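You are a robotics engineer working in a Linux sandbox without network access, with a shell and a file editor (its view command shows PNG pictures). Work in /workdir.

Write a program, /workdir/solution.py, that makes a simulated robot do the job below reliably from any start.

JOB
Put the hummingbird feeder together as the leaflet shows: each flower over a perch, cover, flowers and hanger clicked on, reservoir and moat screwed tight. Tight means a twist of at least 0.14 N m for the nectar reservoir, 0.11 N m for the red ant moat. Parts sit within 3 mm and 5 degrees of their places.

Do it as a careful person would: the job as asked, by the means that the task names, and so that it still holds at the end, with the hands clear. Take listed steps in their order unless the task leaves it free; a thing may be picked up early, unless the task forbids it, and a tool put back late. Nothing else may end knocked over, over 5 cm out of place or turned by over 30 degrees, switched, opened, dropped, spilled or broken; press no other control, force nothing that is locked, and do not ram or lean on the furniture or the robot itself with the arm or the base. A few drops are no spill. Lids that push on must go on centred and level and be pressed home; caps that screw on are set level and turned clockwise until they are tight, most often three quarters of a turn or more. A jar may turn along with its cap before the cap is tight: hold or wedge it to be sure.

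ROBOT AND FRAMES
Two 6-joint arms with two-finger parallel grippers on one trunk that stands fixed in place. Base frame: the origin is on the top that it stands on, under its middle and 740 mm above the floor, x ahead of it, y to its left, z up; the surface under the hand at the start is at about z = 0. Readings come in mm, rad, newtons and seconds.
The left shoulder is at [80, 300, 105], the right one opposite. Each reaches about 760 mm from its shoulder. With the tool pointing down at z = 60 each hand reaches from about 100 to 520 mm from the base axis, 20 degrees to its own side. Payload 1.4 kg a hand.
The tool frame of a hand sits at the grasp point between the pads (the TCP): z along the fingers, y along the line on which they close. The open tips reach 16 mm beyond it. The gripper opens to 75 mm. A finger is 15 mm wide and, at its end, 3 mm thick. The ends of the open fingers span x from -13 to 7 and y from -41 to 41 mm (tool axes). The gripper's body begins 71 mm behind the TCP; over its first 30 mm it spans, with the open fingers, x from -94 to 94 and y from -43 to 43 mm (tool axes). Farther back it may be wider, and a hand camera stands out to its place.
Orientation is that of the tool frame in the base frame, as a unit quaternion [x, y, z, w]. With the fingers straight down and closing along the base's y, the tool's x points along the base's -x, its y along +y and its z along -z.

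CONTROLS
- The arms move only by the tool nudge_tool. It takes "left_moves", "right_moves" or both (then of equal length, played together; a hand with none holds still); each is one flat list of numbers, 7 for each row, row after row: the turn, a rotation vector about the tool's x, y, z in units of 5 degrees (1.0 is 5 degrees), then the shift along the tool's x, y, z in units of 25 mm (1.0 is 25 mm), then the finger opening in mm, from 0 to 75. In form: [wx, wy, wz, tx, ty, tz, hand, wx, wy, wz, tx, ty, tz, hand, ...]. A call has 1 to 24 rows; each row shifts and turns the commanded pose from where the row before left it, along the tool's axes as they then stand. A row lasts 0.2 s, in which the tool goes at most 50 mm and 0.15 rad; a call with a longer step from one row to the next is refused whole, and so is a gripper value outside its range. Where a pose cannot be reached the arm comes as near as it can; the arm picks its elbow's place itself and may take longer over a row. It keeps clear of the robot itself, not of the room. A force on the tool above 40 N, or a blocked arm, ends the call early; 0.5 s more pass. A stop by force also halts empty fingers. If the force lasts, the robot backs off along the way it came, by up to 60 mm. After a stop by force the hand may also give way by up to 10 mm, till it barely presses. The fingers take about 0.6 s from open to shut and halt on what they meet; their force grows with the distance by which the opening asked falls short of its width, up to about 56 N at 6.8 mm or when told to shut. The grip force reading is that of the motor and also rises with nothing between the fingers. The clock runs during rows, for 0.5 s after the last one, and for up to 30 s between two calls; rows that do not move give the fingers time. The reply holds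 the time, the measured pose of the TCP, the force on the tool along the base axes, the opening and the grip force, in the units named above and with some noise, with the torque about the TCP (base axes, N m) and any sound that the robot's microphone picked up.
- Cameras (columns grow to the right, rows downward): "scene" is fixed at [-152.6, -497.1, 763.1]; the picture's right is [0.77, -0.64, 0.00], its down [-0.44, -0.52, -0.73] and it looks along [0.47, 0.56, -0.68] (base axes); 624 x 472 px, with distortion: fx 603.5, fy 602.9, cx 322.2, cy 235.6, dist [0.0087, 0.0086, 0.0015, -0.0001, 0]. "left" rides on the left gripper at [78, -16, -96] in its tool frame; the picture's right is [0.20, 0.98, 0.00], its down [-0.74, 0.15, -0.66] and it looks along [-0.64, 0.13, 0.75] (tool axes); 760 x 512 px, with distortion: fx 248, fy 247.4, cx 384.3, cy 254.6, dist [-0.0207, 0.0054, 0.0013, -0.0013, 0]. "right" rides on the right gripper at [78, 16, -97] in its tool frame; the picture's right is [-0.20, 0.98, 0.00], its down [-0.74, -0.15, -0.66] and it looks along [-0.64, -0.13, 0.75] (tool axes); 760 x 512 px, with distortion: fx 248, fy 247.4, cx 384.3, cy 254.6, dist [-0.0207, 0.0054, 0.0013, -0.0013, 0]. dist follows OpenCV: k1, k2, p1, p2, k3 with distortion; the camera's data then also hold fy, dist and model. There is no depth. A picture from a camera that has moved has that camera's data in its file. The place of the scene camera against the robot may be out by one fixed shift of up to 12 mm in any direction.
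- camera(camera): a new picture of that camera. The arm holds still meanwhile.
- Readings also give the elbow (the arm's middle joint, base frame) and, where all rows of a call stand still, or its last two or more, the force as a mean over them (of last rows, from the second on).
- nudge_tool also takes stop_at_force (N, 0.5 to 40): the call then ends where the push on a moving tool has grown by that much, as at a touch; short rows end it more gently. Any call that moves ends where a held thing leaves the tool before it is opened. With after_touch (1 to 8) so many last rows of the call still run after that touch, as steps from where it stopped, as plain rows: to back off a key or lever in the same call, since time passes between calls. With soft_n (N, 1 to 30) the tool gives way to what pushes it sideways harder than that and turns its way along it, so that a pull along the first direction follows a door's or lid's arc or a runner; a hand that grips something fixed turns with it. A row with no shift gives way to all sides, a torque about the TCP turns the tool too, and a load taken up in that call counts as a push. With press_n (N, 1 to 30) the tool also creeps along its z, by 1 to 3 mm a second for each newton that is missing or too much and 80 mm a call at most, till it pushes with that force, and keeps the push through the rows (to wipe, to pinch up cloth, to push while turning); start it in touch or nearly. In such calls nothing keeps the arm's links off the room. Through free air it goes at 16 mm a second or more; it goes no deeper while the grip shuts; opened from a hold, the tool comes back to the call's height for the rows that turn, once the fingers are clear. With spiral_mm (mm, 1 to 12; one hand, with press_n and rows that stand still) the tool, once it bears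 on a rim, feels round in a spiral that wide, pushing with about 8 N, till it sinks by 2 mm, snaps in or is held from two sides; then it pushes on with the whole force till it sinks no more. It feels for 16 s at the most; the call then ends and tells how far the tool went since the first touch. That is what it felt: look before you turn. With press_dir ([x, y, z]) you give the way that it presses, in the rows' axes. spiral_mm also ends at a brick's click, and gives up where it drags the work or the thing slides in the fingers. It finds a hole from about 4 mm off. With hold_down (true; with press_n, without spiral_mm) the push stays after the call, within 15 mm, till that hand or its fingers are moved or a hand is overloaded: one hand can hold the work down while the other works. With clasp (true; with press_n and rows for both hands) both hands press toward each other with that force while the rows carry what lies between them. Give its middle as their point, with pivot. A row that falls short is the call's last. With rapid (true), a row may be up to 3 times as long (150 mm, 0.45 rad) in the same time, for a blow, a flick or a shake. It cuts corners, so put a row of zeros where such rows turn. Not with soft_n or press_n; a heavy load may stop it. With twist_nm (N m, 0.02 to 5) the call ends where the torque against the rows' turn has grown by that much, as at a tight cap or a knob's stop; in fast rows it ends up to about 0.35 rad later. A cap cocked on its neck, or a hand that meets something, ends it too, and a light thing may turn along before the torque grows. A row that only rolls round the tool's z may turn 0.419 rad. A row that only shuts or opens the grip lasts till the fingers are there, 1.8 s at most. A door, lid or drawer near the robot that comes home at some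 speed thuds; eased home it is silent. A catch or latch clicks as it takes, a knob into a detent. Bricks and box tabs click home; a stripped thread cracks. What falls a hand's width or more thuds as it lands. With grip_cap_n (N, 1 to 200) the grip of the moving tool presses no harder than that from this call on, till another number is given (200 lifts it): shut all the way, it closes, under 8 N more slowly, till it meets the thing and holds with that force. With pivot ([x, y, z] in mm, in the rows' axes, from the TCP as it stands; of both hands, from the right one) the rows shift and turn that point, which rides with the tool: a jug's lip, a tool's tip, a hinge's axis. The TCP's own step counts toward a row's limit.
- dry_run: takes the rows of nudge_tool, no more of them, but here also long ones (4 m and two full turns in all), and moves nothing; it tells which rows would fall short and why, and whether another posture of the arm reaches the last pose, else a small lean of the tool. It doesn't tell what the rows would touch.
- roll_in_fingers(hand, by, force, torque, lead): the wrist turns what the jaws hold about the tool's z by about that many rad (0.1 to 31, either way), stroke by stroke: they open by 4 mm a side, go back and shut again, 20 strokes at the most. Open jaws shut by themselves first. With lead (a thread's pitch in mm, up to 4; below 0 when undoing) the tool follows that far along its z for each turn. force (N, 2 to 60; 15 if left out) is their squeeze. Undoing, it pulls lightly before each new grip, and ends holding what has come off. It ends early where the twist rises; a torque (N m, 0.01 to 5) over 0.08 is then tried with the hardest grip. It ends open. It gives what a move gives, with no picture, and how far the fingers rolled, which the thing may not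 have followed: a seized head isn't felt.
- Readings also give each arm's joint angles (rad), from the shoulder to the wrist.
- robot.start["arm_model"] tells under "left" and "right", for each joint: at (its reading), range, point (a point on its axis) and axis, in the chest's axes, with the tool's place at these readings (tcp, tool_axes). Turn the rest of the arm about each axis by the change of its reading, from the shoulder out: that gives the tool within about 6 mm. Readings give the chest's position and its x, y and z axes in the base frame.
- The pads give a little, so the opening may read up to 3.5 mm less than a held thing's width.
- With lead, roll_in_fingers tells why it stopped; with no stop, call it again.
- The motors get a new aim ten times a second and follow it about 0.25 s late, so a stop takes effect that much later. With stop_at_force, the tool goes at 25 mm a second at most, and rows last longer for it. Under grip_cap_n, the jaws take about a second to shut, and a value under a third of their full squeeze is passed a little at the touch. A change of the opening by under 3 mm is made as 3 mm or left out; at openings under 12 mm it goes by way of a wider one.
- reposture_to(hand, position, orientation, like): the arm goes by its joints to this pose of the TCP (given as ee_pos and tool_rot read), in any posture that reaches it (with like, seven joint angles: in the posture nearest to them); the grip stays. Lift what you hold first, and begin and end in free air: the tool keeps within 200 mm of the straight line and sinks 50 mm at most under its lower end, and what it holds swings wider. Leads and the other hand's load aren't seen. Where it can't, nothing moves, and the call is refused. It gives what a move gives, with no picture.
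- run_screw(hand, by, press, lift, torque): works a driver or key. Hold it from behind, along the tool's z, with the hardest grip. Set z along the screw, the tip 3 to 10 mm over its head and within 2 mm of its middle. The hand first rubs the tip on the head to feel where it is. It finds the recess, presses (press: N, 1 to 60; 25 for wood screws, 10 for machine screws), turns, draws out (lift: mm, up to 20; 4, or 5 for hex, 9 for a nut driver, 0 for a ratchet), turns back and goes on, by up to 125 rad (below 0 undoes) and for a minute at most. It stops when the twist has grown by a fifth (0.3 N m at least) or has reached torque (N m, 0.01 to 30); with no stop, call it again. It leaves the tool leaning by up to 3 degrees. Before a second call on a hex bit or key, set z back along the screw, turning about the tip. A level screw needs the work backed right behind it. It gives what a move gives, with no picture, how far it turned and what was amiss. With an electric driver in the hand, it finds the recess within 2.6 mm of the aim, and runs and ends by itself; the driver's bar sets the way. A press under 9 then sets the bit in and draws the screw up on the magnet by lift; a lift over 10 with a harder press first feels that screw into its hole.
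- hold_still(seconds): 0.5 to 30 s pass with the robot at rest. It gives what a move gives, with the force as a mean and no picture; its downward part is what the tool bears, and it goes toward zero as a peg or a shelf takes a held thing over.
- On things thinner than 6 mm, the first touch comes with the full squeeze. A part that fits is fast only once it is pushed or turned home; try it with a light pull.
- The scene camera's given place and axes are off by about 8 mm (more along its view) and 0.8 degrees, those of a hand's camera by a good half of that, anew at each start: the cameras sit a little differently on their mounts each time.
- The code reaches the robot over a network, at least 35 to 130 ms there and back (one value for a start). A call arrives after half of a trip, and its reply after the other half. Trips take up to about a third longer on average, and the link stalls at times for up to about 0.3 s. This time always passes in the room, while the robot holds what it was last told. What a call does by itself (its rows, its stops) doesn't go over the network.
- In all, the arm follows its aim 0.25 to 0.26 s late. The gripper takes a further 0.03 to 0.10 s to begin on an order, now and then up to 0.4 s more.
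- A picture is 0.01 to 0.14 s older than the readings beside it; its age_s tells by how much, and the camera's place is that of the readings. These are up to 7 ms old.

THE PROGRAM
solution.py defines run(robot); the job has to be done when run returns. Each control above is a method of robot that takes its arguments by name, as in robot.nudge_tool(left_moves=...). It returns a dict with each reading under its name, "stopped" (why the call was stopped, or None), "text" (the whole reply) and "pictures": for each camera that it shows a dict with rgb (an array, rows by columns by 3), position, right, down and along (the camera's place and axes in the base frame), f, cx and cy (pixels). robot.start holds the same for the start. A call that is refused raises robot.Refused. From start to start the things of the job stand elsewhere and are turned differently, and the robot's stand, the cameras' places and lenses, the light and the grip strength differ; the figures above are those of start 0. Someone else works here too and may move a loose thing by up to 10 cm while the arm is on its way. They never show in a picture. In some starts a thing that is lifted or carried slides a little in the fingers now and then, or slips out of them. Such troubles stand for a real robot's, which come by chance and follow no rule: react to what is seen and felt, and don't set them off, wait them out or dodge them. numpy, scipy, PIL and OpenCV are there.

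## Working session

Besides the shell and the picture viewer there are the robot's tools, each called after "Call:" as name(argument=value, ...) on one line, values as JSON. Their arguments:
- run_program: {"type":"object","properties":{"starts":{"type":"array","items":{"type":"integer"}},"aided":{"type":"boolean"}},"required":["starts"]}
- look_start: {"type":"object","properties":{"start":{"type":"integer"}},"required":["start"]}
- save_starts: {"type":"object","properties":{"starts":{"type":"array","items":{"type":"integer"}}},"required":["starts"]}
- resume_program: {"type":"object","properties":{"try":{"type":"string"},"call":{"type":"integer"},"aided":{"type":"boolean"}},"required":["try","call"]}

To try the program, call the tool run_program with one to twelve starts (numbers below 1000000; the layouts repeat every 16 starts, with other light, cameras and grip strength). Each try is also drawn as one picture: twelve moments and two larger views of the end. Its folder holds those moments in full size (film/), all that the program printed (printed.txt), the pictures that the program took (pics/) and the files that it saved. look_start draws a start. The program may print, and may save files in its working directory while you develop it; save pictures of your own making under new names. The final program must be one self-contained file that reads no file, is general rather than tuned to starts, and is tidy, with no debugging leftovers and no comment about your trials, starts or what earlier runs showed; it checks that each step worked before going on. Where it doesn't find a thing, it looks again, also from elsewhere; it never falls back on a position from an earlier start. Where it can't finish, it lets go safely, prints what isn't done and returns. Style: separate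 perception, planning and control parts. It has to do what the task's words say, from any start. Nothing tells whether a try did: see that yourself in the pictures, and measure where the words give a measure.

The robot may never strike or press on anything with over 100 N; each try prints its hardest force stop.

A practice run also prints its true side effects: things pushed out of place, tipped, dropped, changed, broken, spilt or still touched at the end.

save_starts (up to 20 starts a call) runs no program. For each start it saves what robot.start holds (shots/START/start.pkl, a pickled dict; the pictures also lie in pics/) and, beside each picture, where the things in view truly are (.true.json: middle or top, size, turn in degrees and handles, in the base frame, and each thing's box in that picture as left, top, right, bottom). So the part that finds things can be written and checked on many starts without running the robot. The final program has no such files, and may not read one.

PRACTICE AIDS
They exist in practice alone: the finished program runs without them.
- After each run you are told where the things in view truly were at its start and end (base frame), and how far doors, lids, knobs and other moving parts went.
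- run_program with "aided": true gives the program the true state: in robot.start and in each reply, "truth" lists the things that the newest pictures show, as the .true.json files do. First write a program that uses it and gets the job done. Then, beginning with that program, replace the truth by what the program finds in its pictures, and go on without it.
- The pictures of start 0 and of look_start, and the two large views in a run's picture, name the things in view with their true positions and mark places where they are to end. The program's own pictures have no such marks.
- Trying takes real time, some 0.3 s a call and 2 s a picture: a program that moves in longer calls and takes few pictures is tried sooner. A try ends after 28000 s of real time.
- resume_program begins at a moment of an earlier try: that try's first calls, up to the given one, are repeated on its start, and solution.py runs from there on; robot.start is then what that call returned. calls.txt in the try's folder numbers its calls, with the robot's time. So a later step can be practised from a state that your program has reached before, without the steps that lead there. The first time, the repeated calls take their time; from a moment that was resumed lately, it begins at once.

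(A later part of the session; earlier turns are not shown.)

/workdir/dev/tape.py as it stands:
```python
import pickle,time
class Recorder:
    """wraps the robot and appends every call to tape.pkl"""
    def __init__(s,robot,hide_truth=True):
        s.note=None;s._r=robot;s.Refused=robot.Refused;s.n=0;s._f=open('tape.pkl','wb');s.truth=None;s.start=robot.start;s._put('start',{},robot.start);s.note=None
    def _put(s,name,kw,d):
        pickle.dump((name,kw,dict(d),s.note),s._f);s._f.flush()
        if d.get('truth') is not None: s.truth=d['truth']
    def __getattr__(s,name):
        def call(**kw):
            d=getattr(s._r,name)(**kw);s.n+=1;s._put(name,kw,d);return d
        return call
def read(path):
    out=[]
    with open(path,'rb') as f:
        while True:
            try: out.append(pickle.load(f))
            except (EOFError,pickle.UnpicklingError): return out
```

View /workdir/start0/pics/000_scene.png

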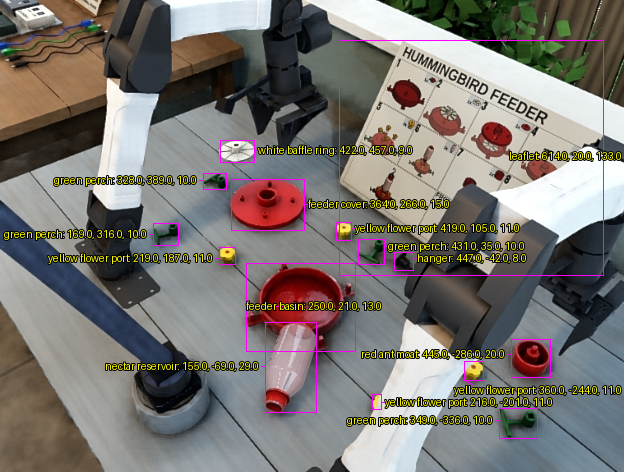

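```bash
cd /workdir && ls runs/038_start0 runs/040_start2 | head -40; cat solution.py; for r in 030 034 036 038; do echo "== $r"; head -c 1800 runs/${r}_start0/printed.txt; done
```

```text
runs/038_start0:
calls.pkl
calls.txt
film
film.png
pics
pics.pkl
printed.txt
solution.py

runs/040_start2:
calls.txt
film
film.png
pics
printed.txt
solution.py
tape.pkl
import sys;sys.path[:0]=['/workdir/build','/workdir/dev']
from core import *
from tape import Recorder
import time
POSES=[(12,230,200,20,-45),(0,270,250,38,0),(48,250,220,28,12),(58,190,160,5,35),(25,190,150,12,-80),(0,250,200,15,0)]
def survey_q(side,pan,r,z,pitch,yaw):
    s=-SIDES[side];return backward(spin(s*pan*DEG)@shift([r,0,z])@tool_down(s*yaw*DEG,pitch*DEG))
def run(robot):
    t0=time.time();print('begin',t0)
    r=Recorder(robot);rng=np.random.default_rng(1)
    for side in SIDES:
        aim=read_joints(side,robot.start)
        def go(q1,tag,tail=2,lead=.15):
            nonlocal aim
            n=3
            while True:
                t=np.linspace(0,1,n+1);s=t*t*(3-2*t);qs=aim+s[:,None]*(q1-aim)
                qs[1:-1,3:]+=lead/.2*np.gradient(qs,axis=0)[1:-1,3:];qs=np.clip(qs,JOINT_LOW+.01,JOINT_HIGH-.01)
                P=forward(qs);tw=np.array([to_twist(a) for a in inverse(P[:-1])@P[1:]])
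                if norm(tw[:,:3]).max()<.147 and norm(tw[:,3:]).max()<45: break
                n+=1
            rows=np.c_[np.vstack([tw,np.zeros((tail,6))])/([5*DEG]*3+[25]*3),np.full(n+tail,75)]
            r.note=(tag,side,aim.copy(),q1.copy())
            for i in range(0,len(rows),24):
                d=r.nudge_tool(**{side+'_moves':rows[i:i+24].ravel().tolist()})
                if d['stopped']: print('STOP',side,tag,d['stopped'])
            aim=q1
        for k,p in enumerate(POSES):
            go(survey_q(side,*p),'big');r.camera(camera=side)
            if k in(1,3): r.camera(camera='scene')
        q0=aim.copy()
        for k in range(6): go(q0+rng.normal(size=6)*([.01,.01,.01,.02,.02,.02])*(1 if k%2 else .4),'small',tail=1)
    print('end',time.time(),time.time()-t0)
if __name__=='__main__':
    np.set_printoptions(suppress=True,precision=2)
    for p in POSES:
        q=survey_q('right',*p);F=nominal_base('right')@link_frames(q);print(q,((q>JOINT_LOW+.05)&(q<JOINT_HIGH-.05)).all(),F[2,:3,3],F[6,:3,3],apply(F[6],[[-94,0,-60],[78,16,-97]]).ravel())
== 030
[519] r settle[4.8, 1.4] p [ 290.9 -129.7   26.3] err [0.9 0.3 1.3] [ 0.3 -0.2 -0.2] F [ 0.1  0.  -1. ] M [-0.02 -0.07 -0.03] w 27.2 11.8
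[521] r hand p [ 288.9 -130.5   22.3]  F [-2.1  0.9 -1.1] M [-0.03  0.03 -0.03] w 45.1 0.0
     T put hanger [299.0, -141.0, 8.0] yaw 41.0 tilt 101 [-12.0, 28.0]
[529] r settle[3.5, 2.2, 1.6] p [ 286.2 -129.4   42.7] err [-1.7 -1.2 -2.3] [-0.2  0.2 -0.1] F [1.8 0.8 0.9] M [-0.04 -0.02 -0.03] w 45.1 0.1
     T above hanger [299.0, -141.0, 8.0] yaw 41.0 tilt 101 [-12.0, 28.0]
[534] r settle[2.3, 1.0, 1.0] p [ 286.5 -129.2   19.3] err [-1.3 -1.  -0.7] [ 0.   0.4 -0.3] F [2.9 1.1 1.1] M [-0.05 -0.05 -0.05] w 45.1 0.4
     T at hanger [299.0, -141.0, 8.0] yaw 41.0 tilt 101 [-12.0, 28.0]
[536] r hand p [ 286.2 -129.    19.8]  F [1.9 0.3 1.5] M [-0.04  0.02 -0.01] w 16.8 21.4
     T grip hanger [297.0, -142.0, 8.0] yaw 41.0 tilt 101 [-12.0, 29.0]
     T lifted hanger [298.0, -141.0, 46.0] yaw 41.0 tilt 102 [25.0, 67.0]
== MARK hanger lifted 540
     T near red ant moat [222.0, 64.0, 189.0] yaw 78.0 tilt 0 [169.0, 209.0]
     T near hanger [237.0, 7.0, 262.0] yaw 153.0 tilt 1 [230.0, 294.0]
     T near red ant moat [222.0, 64.0, 189.0] yaw 78.0 tilt 0 [169.0, 209.0]
     T near hanger [237.0, 7.0, 262.0] yaw 153.0 tilt 1 [230.0, 294.0]
== MARK hanger near 545
== 034
[1] r hand p [220.5  56.  212.2]  F [-0.4  0.6  0.6] M [-0.02  0.01  0.01] w 39.8 0.0
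[6] l settle[11.1, 1.7] p [166.4  89.1 212.6] err [ 0.6 -1.8  1.1] [-0.1 -0.1  0.2] F [ 0.   1.4 -2.6] M [0.01 0.01 0.  ] w 44.8 0.1
[10] l settle[3.5, 1.1, 1.7] p [222.   63.5 221.6] err [0.  0.  0.6] [-0.1  0.1  0.1] F [-0.6  0.5 -0.8] M [ 0.05  0.05 -0.04] w 44.8 0.0
     T at hanger [222.0, 63.0, 229.0] yaw 153.0 tilt 0 [197.0, 261.0]
[12] l hand p [222.7  61.4 221.1]  F [ 0.9 -0.3 -0.3] M [-0.03  0.05 -0.04] w 15.4 27.0
     T grip hanger [219.0, 61.0, 231.0] yaw 154.0 tilt 1 [199.0, 263.0]
== MARK regrip 14
[15] l ff 4 p [222.9  61.9 220.8] err [ 0.9 -1.6 -0.2] [ 0.1 -0.4  0.2] F [1.3 0.7 3.3] M [-0.08  0.08 -0.09] w 15.4 27.2
     T down feeder cover [221.0, 63.0, 35.0] yaw 96.0 tilt 1 [19.0, 51.0]
     T down hanger [220.0, 61.0, 231.0] yaw 154.0 tilt 1 [199.0, 263.0]
[17] l ff 8 p [223.2  62.3 220.1] err [ 1.2 -1.2 -0.9] [ 0.2 -0.5  0.3] F [1.  1.2 3.9] M [-0.15  0.09 -0.02] w 15.4 27.5
     T down feeder cover [221.0, 63.0, 35.0] yaw 96.0 tilt 1 [19.0, 51.0]
     T down hanger [219.0, 61.0, 231.0] yaw 154.0 tilt 1 [199.0, 263.0]
[19] l ff 11 p [224.4  64.1 220.4] err [ 2.4  0.6 -0.6] [ 0.3 -0.5  0.7] F [2.2 0.4 6.2] M [-0.16  0.05 -0.03] w 15.4 26.6
     T down feeder cover [221.0, 63.0, 35.0] yaw 96.0 tilt 1 [20.0, 51.0]
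     T down hanger [220.0, 62.0, 230.0] yaw 154.0 tilt 1 [199.0, 262.0]
[21] l ff 14 p [223.4  64.6 220. ] err [ 1.4  1.1 -1. ] [ 0.8 -0.6  0.5] F [ 1.1  0.2 11.7] M [-0.17  0.12 -0.04] w 15.4 27.1
     T down feeder cover [221.0, 63.0, 35.0] yaw 96.0 tilt 0 [20.0, 50.0]
     T down hanger [220.0, 63.0, 230.0] yaw 154.0 tilt 1 [198.0, 262.0]
[23] l ff 17 p [223.2  65.5 219.2] err [ 1.2  2.  -1.8] [ 1.2 -0.5  0.5] F [ 0.2  0.9 11. ] M [-0.2   0.1   0.01] w 15== 036
[57] l settle[2.8, 0.9, 0.8] p [246.3  72.2  54.8] err [ 0.7  0.2 -0.2] [ 0.1 -0.   0.1] F [ 0.  -0.7 -1.8] M [ 0.03 -0.02 -0.02] w 36.4 55.9
     T over feeder basin [247.0, 74.0, 13.0] yaw -63.0 tilt 0 [0.0, 26.0]
     T over feeder cover [246.0, 75.0, 39.0] yaw -153.0 tilt 1 [24.0, 55.0]
     T over feeder basin [247.0, 74.0, 13.0] yaw -63.0 tilt 0 [0.0, 26.0]
     T over feeder cover [247.0, 74.0, 38.0] yaw -153.0 tilt 0 [23.0, 53.0]
   push 3 p [248.1  71.6  52.6] rot [-0.3 -0.2  0.3] F [-0.93, 1.31, -1.57] M [ 0.01  0.   -0.02]
   push 6 p [248.5  71.9  51.4] rot [0.  0.1 0.3] F [-1.35, 0.88, -0.61] M [ 0.05 -0.04  0.07]
     T down feeder cover [248.0, 73.0, 36.0] yaw -152.0 tilt 0 [21.0, 51.0]
   push 10 p [247.2  73.   49.7] rot [0.2 0.4 0.3] F [-0.56, -0.07, 3.98] M [-0.16 -0.15  0.03]
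   push 13 p [246.3  73.3  48.9] rot [0.2 0.3 0.2] F [-0.35, -1.01, 11.18] M [-0.02 -0.09  0.01]
   push 16 p [245.4  74.6  48.2] rot [0.4 0.4 0.3] F [0.39, -1.0, 16.68] M [0.09 0.08 0.  ]
     T down feeder cover [248.0, 73.0, 35.0] yaw -152.0 tilt 0 [20.0, 49.0]
   push 19 p [244.3  75.3  47.4] rot [0.2 0.2 0.2] F [-0.36, -1.01, 19.52] M [ 0.05  0.05 -0.01]
   [69] {'heard': 'snap'}
   push 22 p [243.6  76.2  46.7] rot [0.3 0.3 0.1] F [-0.03, 0.42, 20.87] M [-0.02  0.38 -0.05]
     T down feeder cover [248.0, 73.0, 34.0] yaw -152.0 tilt 0 [19.0, 48.0]
   push 0 p [247.6  71.1  49. ] rot [-1.4 -0.9 -0.4] F [5.19, -3.44, 8.59] M [-0.04  0.67  0.09]
     T lift feeder basin [245.0, 76.0, 14.0] yaw -63.0 tilt 1 [0.0, 28.0]
     T lift feeder cover [245.0, 76.0, 35.0] yaw -152.0 tilt 1 [19.0, 50.0]
== 038
[596] l turn -1.7 p [223.3  63.4 233.1]  F [ 0.2 -2.5  0.1] M [-0.04  0.    0.03] w 15.4 27.4
     T lift feeder cover [221.0, 66.0, 47.0] yaw 93.0 tilt 1 [31.0, 64.0]
     T lift feeder cover [221.0, 64.0, 47.0] yaw 94.0 tilt 1 [30.0, 63.0]
     T lift feeder cover [220.0, 65.0, 42.0] yaw 94.0 tilt 1 [26.0, 58.0]
     T lift feeder cover [221.0, 64.0, 39.0] yaw 94.0 tilt 1 [23.0, 55.0]
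     T lift feeder cover [221.0, 64.0, 36.0] yaw 94.0 tilt 1 [19.0, 53.0]
     T lift feeder cover [221.0, 63.0, 35.0] yaw 94.0 tilt 1 [19.0, 51.0]
   push 5 p [224.4  60.6 218.8] rot [ 0. -1.  0.] F [-0.3, 1.7, 4.3] M [-0.14  0.06  0.01]
   push 10 p [224.5  62.9 217.7] rot [ 0.1 -0.9  0.1] F [1.17, -0.08, 10.28] M [-0.2   0.1   0.03]
   push 15 p [224.9  66.5 216.6] rot [ 0.5 -0.8  0.3] F [-0.1, -0.59, 12.31] M [-0.13  0.    0.06]
   push 20 p [225.4  68.6 214.1] rot [ 0.5 -0.8 -0. ] F [-0.05, -1.35, 18.8] M [-0.1   0.06  0.08]
   push 23 p [225.8  70.5 211.6] rot [ 0.4 -0.7 -0.1] F [-0.11, -3.21, 20.07] M [-0.01  0.07  0.11]
   push 26 p [226.5  71.  209.2] rot [ 0.2 -0.8 -0.2] F [0.44, -3.14, 21.63] M [-0.01  0.02  0.05]
   push 29 p [227.5  70.3 207.6] rot [-0.4 -1.1 -0.4] F [0.17, -4.22, 28.04] M [-0.02  0.03  0.12]
   push 32 p [228.2  68.6 205.9] rot [-0.4 -0.9 -0.6] F [-2.51, -4.46, 31.71] M [-0.07 -0.01  0.08]
     T down feeder cover [221.0, 64.0, 34.0] yaw 94.0 tilt 0 [19.0, 48.0]
     T down hanger [221.0, 64.0, 229.0] yaw 152.0 tilt 0 [197.0, 261.0]
     T lift feeder basin [221.0, 64.0, 13.0] yaw -178.0 tilt 0 [0.0, 26.0]
     T lift feeder cover [221.0, 64.0, 36.0] yaw 94.0 tilt 1 [20.0, 52.0]
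```

```bash
cd /workdir && for r in 024 027 035 036 037; do echo "== $r"; cat runs/${r}_start0/solution.py | head -60 | cut -c1-260; done; tail -22 runs/037_start0/printed.txt | cut -c1-220
```

```text
== 024
import sys;sys.path.insert(0,'/workdir/dev')
from lib2 import *
def run(robot):
    g=Rig(robot,('023_start0',272));L,R=g.L,g.R
    B=np.array([242,66,0.]);X=R.Xc
    for i in range(5):
        X=up(X,-4);R.line(X,2);R.rep('down');g.pic('left','down',['moat'])
        if R.F[2]>4: break
    g.mark('moat on')
    for k in range(9):
        c=np.r_[R.X[:2,3],0]
        for j in range(3): R.turn(c,-30,5,dz=-.15)
        g.pic('left','turned',['moat','basin'])
        z=R.X[2,3];R.hand(64);R.line(up(R.Xc,1));R.turn(B,90,6);R.settle(P(B+[0,0,z],103,28),2);R.hand(0,grip_cap_n=18);R.line(up(R.Xc,-1.5));R.rep('regrip')
        g.mark('stroke')
== 027
import sys;sys.path.insert(0,'/workdir/dev')
from lib2 import *
def find(d,name):
    return [t for t in d['truth'] if name in t['name']]
def run(robot):
    g=Rig(robot,('026_start0',494));L,R=g.L,g.R
    R.line(up(R.Xc@T(None,[0,0,-15]),12),5);R.line(up(R.Xc@T(None,[0,0,-25]),10),10);R.joint(P([300,-80,220],50,35),grip=45)
    u=Rz(D(-88))@[1,0,0];b=np.array([447,-42,0])-u*13;b[2]=19.5
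    X=P(b,92,25);R.joint(up(X,60));R.line(up(X,25),6);R.settle(up(X,25),3);g.pic('right','above',['hanger']);R.line(X,4);R.settle(X,3);g.pic('right','at',['hanger'])
    R.hand(0,grip_cap_n=15);g.pic('right','grip',['hanger']);R.line(up(X,60),6);g.pic('right','lifted',['hanger'])
    g.mark('hanger lifted')
== 035
import sys;sys.path.insert(0,'/workdir/dev')
from lib2 import *
def run(robot):
    g=Rig(robot,('034_start0',14));L,R=g.L,g.R;g.n=594
    X=L.Xc;f0=0
    for f in(5,10,15,20,23,26,29,32,35):
        d=push(L,X,f,f0,8);f0=f
        if d.get('heard') or d['stopped']: break
    g.pic('left','down',['hanger','cover'])
    push(L,X,0,f,8,6);L.line(up(L.Xc,6),2);g.pic('left','lift',['hanger','basin','cover'])
== 036
import sys;sys.path.insert(0,'/workdir/dev')
from lib2 import *
def run(robot):
    g=Rig(robot,('009_start0',53));L,R=g.L,g.R
    X=P([245.6,72,55],np.degrees(np.arctan2(-L.X[1,0],-L.X[0,0])),0);L.line(X,3);L.settle(X,3);g.pic('left','over',['basin','cover']);L.line(up(X,-4),2);g.pic('left','over',['basin','cover'])
    f0=0
    for f in(3,6,10,13,16,19,22,25,28,31,34):
        d=push(L,X,f,f0,10);f0=f
        if f in(6,16,25):g.pic('left','down',['cover'])
        if d.get('heard') or d['stopped']: break
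    g.pic('left','down',['cover'])
    push(L,X,0,f,10,6);L.line(up(L.Xc,6),2);g.pic('left','lift',['basin','cover'])
== 037
import sys;sys.path.insert(0,'/workdir/dev')
from lib2 import *
def run(robot):
    g=Rig(robot,('034_start0',14));L,R=g.L,g.R;g.n=594
    X=L.Xc;L.line(up(X,14),2);g.pic('left','lift',['basin','cover']);L.turn(np.r_[X[:2,3],0],-3,1);L.line(up(L.Xc,-14),1.5);X=L.Xc;g.pic('left','down',['basin','cover']);f0=0
    for f in(5,10,15,20,23,26,29,32):
        d=push(L,X,f,f0,8);f0=f
        if d.get('heard') or d['stopped']: break
    g.pic('left','down',['hanger','cover'])
    L.line(up(X,6),2);g.pic('left','lift',['basin','cover'])
     T lift feeder basin [222.0, 63.0, 13.0] yaw -178.0 tilt 0 [0.0, 26.0]
     T lift feeder cover [221.0, 61.0, 48.0] yaw 95.0 tilt 1 [33.0, 64.0]
[597] l turn -1.6 p [223.5  62.7 234. ]  F [ 0.3 -2.3 -0.8] M [-0.02 -0.02  0.03] w 15.4 27.4
     T down feeder basin [222.0, 63.0, 13.0] yaw -178.0 tilt 0 [0.0, 26.0]
     T down feeder cover [220.0, 68.0, 41.0] yaw 93.0 tilt 0 [26.0, 56.0]
   push 5 p [223.9  70.9 224.4] rot [ 0.3 -1.   0.5] F [-0.25, 0.31, 6.99] M [-0.16  0.    0.04]
   push 10 p [221.2  77.5 219.8] rot [ 1.8 -0.  -0.2] F [-0.38, -0.71, 6.51] M [ 0.08 -0.04  0.02]
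   push 15 p [221.8  79.3 218.7] rot [ 0.7 -1.1 -0.3] F [-0.58, -2.23, 16.18] M [ 0.16 -0.01 -0.01]
   push 20 p [224.2  79.9 216. ] rot [ 0.5 -1.  -0.5] F [-0.72, -3.39, 18.62] M [ 0.05 -0.03  0.05]
   push 23 p [225.7  81.1 212.4] rot [ 0.6 -0.8 -0.5] F [-0.07, -3.79, 20.68] M [-0.01  0.03  0.06]
   push 26 p [226.6  80.9 210.7] rot [ 0.1 -1.1 -0.5] F [-1.18, -4.24, 27.01] M [-0.03  0.05  0.06]
   push 29 p [228.5  80.7 209.3] rot [ 0.2 -1.1 -0.5] F [-2.32, -3.55, 30.34] M [-0.13 -0.02  0.05]
   push 32 p [229.2  81.  208.6] rot [-0.1 -1.2 -0.7] F [-3.07, -5.0, 36.56] M [-0.08  0.08  0.06]
     T down feeder cover [222.0, 68.0, 37.0] yaw 96.0 tilt 3 [18.0, 55.0]
     T down hanger [223.0, 78.0, 232.0] yaw 154.0 tilt 3 [199.0, 264.0]
   [610] {'stopped': 'stopped in row 5 (left hand): the held thing left the tool'}
     T lift feeder basin [222.0, 64.0, 13.0] yaw -178.0 tilt 0 [0.0, 26.0]
     T lift feeder cover [219.0, 68.0, 37.0] yaw 93.0 tilt 3 [17.0, 57.0]
```

```bash
cd /workdir && cat > /tmp/a.py <<'E'
import sys;sys.path.insert(0,'/workdir/dev')
import tape
T=tape.read('/workdir/runs/040_start2/tape.pkl')
for n,kw,d,note in T[:3]:
    print(n,{k:(v if k not in('pictures','arm_model') else list(v)) for k,v in d.items()})
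E
python3 /tmp/a.py | cut -c1-2500; grep -h "stopped\|heard" runs/0[0-3]*_start0/printed.txt | sed 's/\[[0-9]*\]//' | cut -c1-200 | sed 's/[0-9.]\+/N/g' | sort | uniq -c | sort -rn | head -30
```

```text
start {'stopped': None, 'text': 'clock: 0.0\nleft_ee_pos: [399.5, 296.2, 120.9]\nleft_tool_rot: [-0.004, 1.0, -0.005, 0.003]\nleft_wrist_force: [1.0, 0.3, -0.2]\nleft_wrist_torque: [0.0, 0.02, -0.03]\nleft_grip_width: 75.0\nleft_grasp_force: 0.1\nleft_joint angles: [0.005, 0.431, 0.0, 1.314, 1.389, 1.56, 0.012]\nleft_elbow: [189.9, 299.1, 345.0]\nright_ee_pos: [400.1, -296.6, 130.6]\nright_tool_rot: [0.004, 1.0, 0.004, 0.004]\nright_wrist_force: [0.0, 0.7, 1.4]\nright_wrist_torque: [0.0, -0.02, 0.01]\nright_grip_width: 75.0\nright_grasp_force: 0.1\nright_joint angles: [0.005, 0.435, 0.0, 1.269, 1.429, 1.562, 0.012]\nright_elbow: [191.2, -299.0, 344.0]\nchest position: [0.1, -0.1, 105.1]\nchest axes: [[1.0, 0.0, 0.0], [0.0, 1.0, 0.0], [0.0, 0.0, 1.0]]', 'clock': 0.0, 'left_ee_pos': [399.5, 296.2, 120.9], 'left_tool_rot': [-0.004, 1.0, -0.005, 0.003], 'left_wrist_force': [1.0, 0.3, -0.2], 'left_wrist_torque': [0.0, 0.02, -0.03], 'left_grip_width': 75.0, 'left_grasp_force': 0.1, 'left_joint angles': [0.005, 0.431, 0.0, 1.314, 1.389, 1.56, 0.012], 'left_elbow': [189.9, 299.1, 345.0], 'right_ee_pos': [400.1, -296.6, 130.6], 'right_tool_rot': [0.004, 1.0, 0.004, 0.004], 'right_wrist_force': [0.0, 0.7, 1.4], 'right_wrist_torque': [0.0, -0.02, 0.01], 'right_grip_width': 75.0, 'right_grasp_force': 0.1, 'right_joint angles': [0.005, 0.435, 0.0, 1.269, 1.429, 1.562, 0.012], 'right_elbow': [191.2, -299.0, 344.0], 'chest position': [0.1, -0.1, 105.1], 'chest axes': [[1.0, 0.0, 0.0], [0.0, 1.0, 0.0], [0.0, 0.0, 1.0]], 'truth': [{'name': 'feeder basin', 'centre': [314.0, -204.0, 13.0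], 'size': [144.0, 144.0, 26.0], 'yaw': -180.0, 'tilt': 0, 'foot_top_z': [0.0, 26.0]}, {'name': 'white baffle ring', 'centre': [157.0, -186.0, 9.0], 'size': [70.0, 70.0, 18.0], 'yaw': -79.0, 'tilt': 0, 'foot_top_z': [0.0, 18.0]}, {'name': 'green perch', 'centre': [139.0, 99.0, 10.0], 'size': [43.0, 44.0, 19.0], 'yaw': -38.0, 'tilt': 0, 'foot_top_z': [0.0, 19.0]}, {'name': 'green perch', 'centre': [451.0, 212.0, 10.0], 'size': [43.0, 44.0, 19.0], 'yaw': 80.0, 'tilt': 0, 'foot_top_z': [0.0, 19.0]}, {'name': 'green perch', 'centre': [81.0, -445.0, 10.0], 'size': [43.0, 44.0, 19.0], 'yaw': 22.0, 'tilt': 0, 'foot_top_z': [0.0, 19.0]}, {'name': 'green perch', 'centre': [541.0, -446.0, 10.0], 'size': [43.0, 44.0, 19.0], 'yaw': -80.0, 'tilt': 0, 'foot_top_z': [0.0, 19.0]}, {'name': 'feeder cover', 'centre': [406.0, 51.0, 15.0], 'size': [141.0, 141.0, 29.0], 'yaw': -97.0, 'tilt': 0, 'foot_top_z': [0.0
nudge_tool {'stopped': None, 'text': "clock: 2.6\nleft_ee_pos: [284.0, 251.0, 198.8]\nleft_tool_rot: [-0.275, 0.946, 0.048, 0.164]\nleft_wrist_force: [0.9, -0.5, 0.8]\nleft_mean force: [1.7, 0.09, 1.37]\nleft_wrist_torque: [-0.04, 0.0, 0.02]\nleft_grip_width: 75.0\nleft_grasp_force: 0.0\nleft_joint angles: [0.264, -0.22, 0.0, 1.71, 1.414, 1.82, 0.798]\nleft_elbow: [24.1, 310.0, 363.1]\nright_ee_pos: [400.1, -296.3, 130.7]\nright_tool_rot: [0.003, 1.0, 0.004, 0.004]\nright_wrist_force: [-0.4, 1.1, 0.5]\nright_mean force: [-0.39, -0.02, -0.05]\nright_wrist_torque: [0.01, 0.01, 0.03]\nright_grip_width: 75.0\nright_grasp_force: 0.1\nright_joint angles: [0.005, 0.435, 0.0, 1.269, 1.428, 1.562, 0.012]\nright_elbow: [191.2, -299.0, 344.0]\nleft joints allow a turn about the tool's z of: [3.142, -1.222]\nchest position: [0.1, -0.1, 105.1]\nchest axes: [[1.0, 0.0, 0.0], [0.0, 1.0, 0.0], [0.0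, 0.0, 1.0]]", 'clock': 2.6, 'left_ee_pos': [284.0, 251.0, 198.8], 'left_tool_rot': [-0.275, 0.946, 0.048, 0.164], 'left_wrist_force': [0.9, -0.5, 0.8], 'left_mean force': [1.7, 0.09, 1.37], 'left_wrist_torque': [-0.04, 0.0, 0.02], 'left_grip_width': 75.0, 'left_grasp_force': 0.0, 'left_joint angles': [0.264, -0.22, 0.0, 1.71, 1.414, 1.82, 0.798], 'left_elbow': [24.1, 310.0, 363.1], 'right_ee_pos': [400.1, -296.3, 130.7], 'right_tool_rot': [0.003, 1.0, 0.004, 0.004], 'right_wrist_force': [-0.4, 1.1, 0.5], 'right_mean force': [-0.39, -0.02, -0.05], 'right_wrist_torque': [0.01, 0.01, 0.03], 'right_grip_width': 75.0, 'right_grasp_force': 0.1, 'right_joint angles': [0.005, 0.435, 0.0, 1.269, 1.428, 1.562, 0.012], 'right_elbow': [191.2, -299.0, 344.0], "left joints allow a turn about the tool's z of": [3.142, -1.222], 'chest position': [0.1, -0.1, 105.1], 'chest axes': [[1.0, 0.0, 0.0], [0.0, 1.0, 0.0], [0.0, 0.0, 1.0]], 'truth': [{'name': 'feeder basin', 'centre': [314.0, -204.0, 13.0], 'size': [144.0, 144.0, 26.0], 'yaw': -180.0, 'tilt': 0, 'foot_top_z': [0.0, 26.0]}, {'name': 'white baffle ring', 'centre': [157.0, -186.0, 9.0], 'size': [70.0, 70.0, 18.0], 'yaw': -79.0, 'tilt': 0, 'foot_top_z': [0.0, 18.0]}, {'name': 'green perch', 'centre': [139.0, 99.0, 10.0], 'size': [43.0, 44.0, 19.0], 'yaw': -38.0, 'tilt': 0, 'foot_top_z': [0.0, 19.0]}, {'name': 'green perch', 'centre': [451.0, 212.0, 10.0], 'size': [43.0, 44.0, 19.0], 'yaw': 80.0, 'tilt': 0, 'foot_top_z': [0.0, 19.0]}, {'name': 'green perch', 'centre': [81.0, -445.0, 10.0], 'size': [43.0, 44.0, 19.0], 'yaw': 22.0, 'tilt': 0, 
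camera {'stopped': None, 'text': 'taken', 'taken': '', 'truth': [{'name': 'feeder basin', 'centre': [314.0, -204.0, 13.0], 'size': [144.0, 144.0, 26.0], 'yaw': -180.0, 'tilt': 0, 'foot_top_z': [0.0, 26.0]}, {'name': 'white baffle ring', 'centre': [157.0, -186.0, 9.0], 'size': [70.0, 70.0, 18.0], 'yaw': -79.0, 'tilt': 0, 'foot_top_z': [0.0, 18.0]}, {'name': 'green perch', 'centre': [139.0, 99.0, 10.0], 'size': [43.0, 44.0, 19.0], 'yaw': -38.0, 'tilt': 0, 'foot_top_z': [0.0, 19.0]}, {'name': 'green perch', 'centre': [451.0, 212.0, 10.0], 'size': [43.0, 44.0, 19.0], 'yaw': 80.0, 'tilt': 0, 'foot_top_z': [0.0, 19.0]}, {'name': 'green perch', 'centre': [81.0, -445.0, 10.0], 'size': [43.0, 44.0, 19.0], 'yaw': 22.0, 'tilt': 0, 'foot_top_z': [0.0, 19.0]}, {'name': 'green perch', 'centre': [541.0, -446.0, 10.0], 'size': [43.0, 44.0, 19.0], 'yaw': -80.0, 'tilt': 0, 'foot_top_z': [0.0, 19.0]}, {'name': 'feeder cover', 'centre': [406.0, 51.0, 15.0], 'size': [141.0, 141.0, 29.0], 'yaw': -97.0, 'tilt': 0, 'foot_top_z': [0.0, 29.0]}, {'name': 'yellow flower port', 'centre': [159.0, -83.0, 11.0], 'size': [28.0, 28.0, 22.0], 'yaw': -35.0, 'tilt': 0, 'foot_top_z': [0.0, 22.0]}, {'name': 'yellow flower port', 'centre': [274.0, -363.0, 11.0], 'size': [28.0, 28.0, 22.0], 'yaw': 137.0, 'tilt': 0, 'foot_top_z': [0.0, 22.0]}, {'name': 'yellow flower port', 'centre': [253.0, -100.0, 11.0], 'size': [28.0, 28.0, 22.0], 'yaw': -9.0, 'tilt': 0, 'foot_top_z': [0.0, 22.0]}, {'name': 'yellow flower port', 'centre': [176.0, -308.0, 11.0], 'size': [28.0, 28.0, 22.0], 'yaw': -62.0, 'tilt': 0, 'foot_top_z': [0.0, 22.0]}, {'name': 'nectar reservoir', 'centre': [327.0, -576.0, 29.0], 'size': [58.0, 58.0, 149.0], 'yaw': -34.0, 'tilt': 90, 'foot_top_z': [-5.0, 62.0]}, {'name': 'red ant moat', 'centre': [449.0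, -163.0, 20.0], 'size': [48.0, 48.0, 40.0], 'yaw': 38.0, 'tilt': 0, 'foot_top_z': [0.0, 40.0]}, {'name': 'hanger', 'centre': [329.0, -76.0, 8.0], 'size': [34.0, 28.0, 63.0], 'yaw': 2.0, 'tilt': 101, 'foot_top_z': [-12.0, 28.0]}, {'name': 'drying block', 'centre': [410.0, -350.0, 13.0], 'size': [80.0, 80.0, 26.0], 'yaw': -90.0, 'tilt': 0, 'foot_top_z': [0.0, 26.0]}, {'name': 'leaflet', 'centre': [614.0, -180.0, 133.0], 'size': [420.0, 193.0, 265.0], 'yaw': -90.0, 'tilt': 0, 'foot_top_z': [0.0, 265.0]}], 'pictures': ['left']}
      4     {'heard': 'pop'}
      2     {'heard': 'snap'}
      1 {'stopped': None, 'text': 'right hand would fall short: row N (row N: the arm would meet the other arm; short by N mm and N rad; no clear posture reaches the last pose from here)', 'right hand w
      1 {'stopped': None, 'text': 'left hand would fall short: row N (row N: the arm is stretched; short by N mm and N rad; no clear posture reaches the last pose from here)', 'left hand would fall shor
      1 {'stopped': None, 'text': 'every row is in reach', 'every row is in reach': '', 'truth': [{'name': 'feeder basin', 'centre': [N, N, N], 'size': [N, N, N], 'yaw': -N, 'tilt': N,
      1 {'stopped': None, 'clock': N, 'left_ee_pos': [N, N, N], 'left_tool_rot': [-N, N, -N, N], 'left_wrist_force': [-N, N, N], 'left_wrist_torque': [N, N, N], 'left_
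      1 stopped in row N (left hand): it sank and bears again, or is held from two sides; the commanded pose is now the measured one
      1 right cmd [N   N N] err [ N -N -N ] [-N  -N -N] F [-N, N, N] stop stopped in row N (right hand): the force on the tool passed its limit at N N (the readings are from after t
      1 heard: snap
      1 ['stopped', 'text', 'taken', 'truth', 'pictures']
      1    ! {'stopped': 'stopped in row N (right hand): the force on the tool passed its limit at N N (the readings are from after the stop); the commanded pose is now the measured one', 'stops so far': 'N,
      1     {'stopped': 'stopped in row N (left hand): the torque grew by the amount asked'}
      1     {'stopped': 'stopped in row N (left hand): the held thing left the tool'}
      1     {'stopped': 'stopped in row N (left hand): it sank and bears again, or is held from two sides; the commanded pose is now the measured one', 'the left tool went since the first touch': [N, N, -
      1     {'stopped': 'stopped in row N (left hand): it sank and bears again, or is held from two sides; the commanded pose is now the measured one', 'the left tool went since the first touch': [N, -N, 
      1     {'stopped': 'stopped in row N (left hand): it sank and bears again, or is held from two sides; the commanded pose is now the measured one', 'the left tool went since the first touch': [-N, N, 
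      1     {'heard': 'snap, pop'}
```

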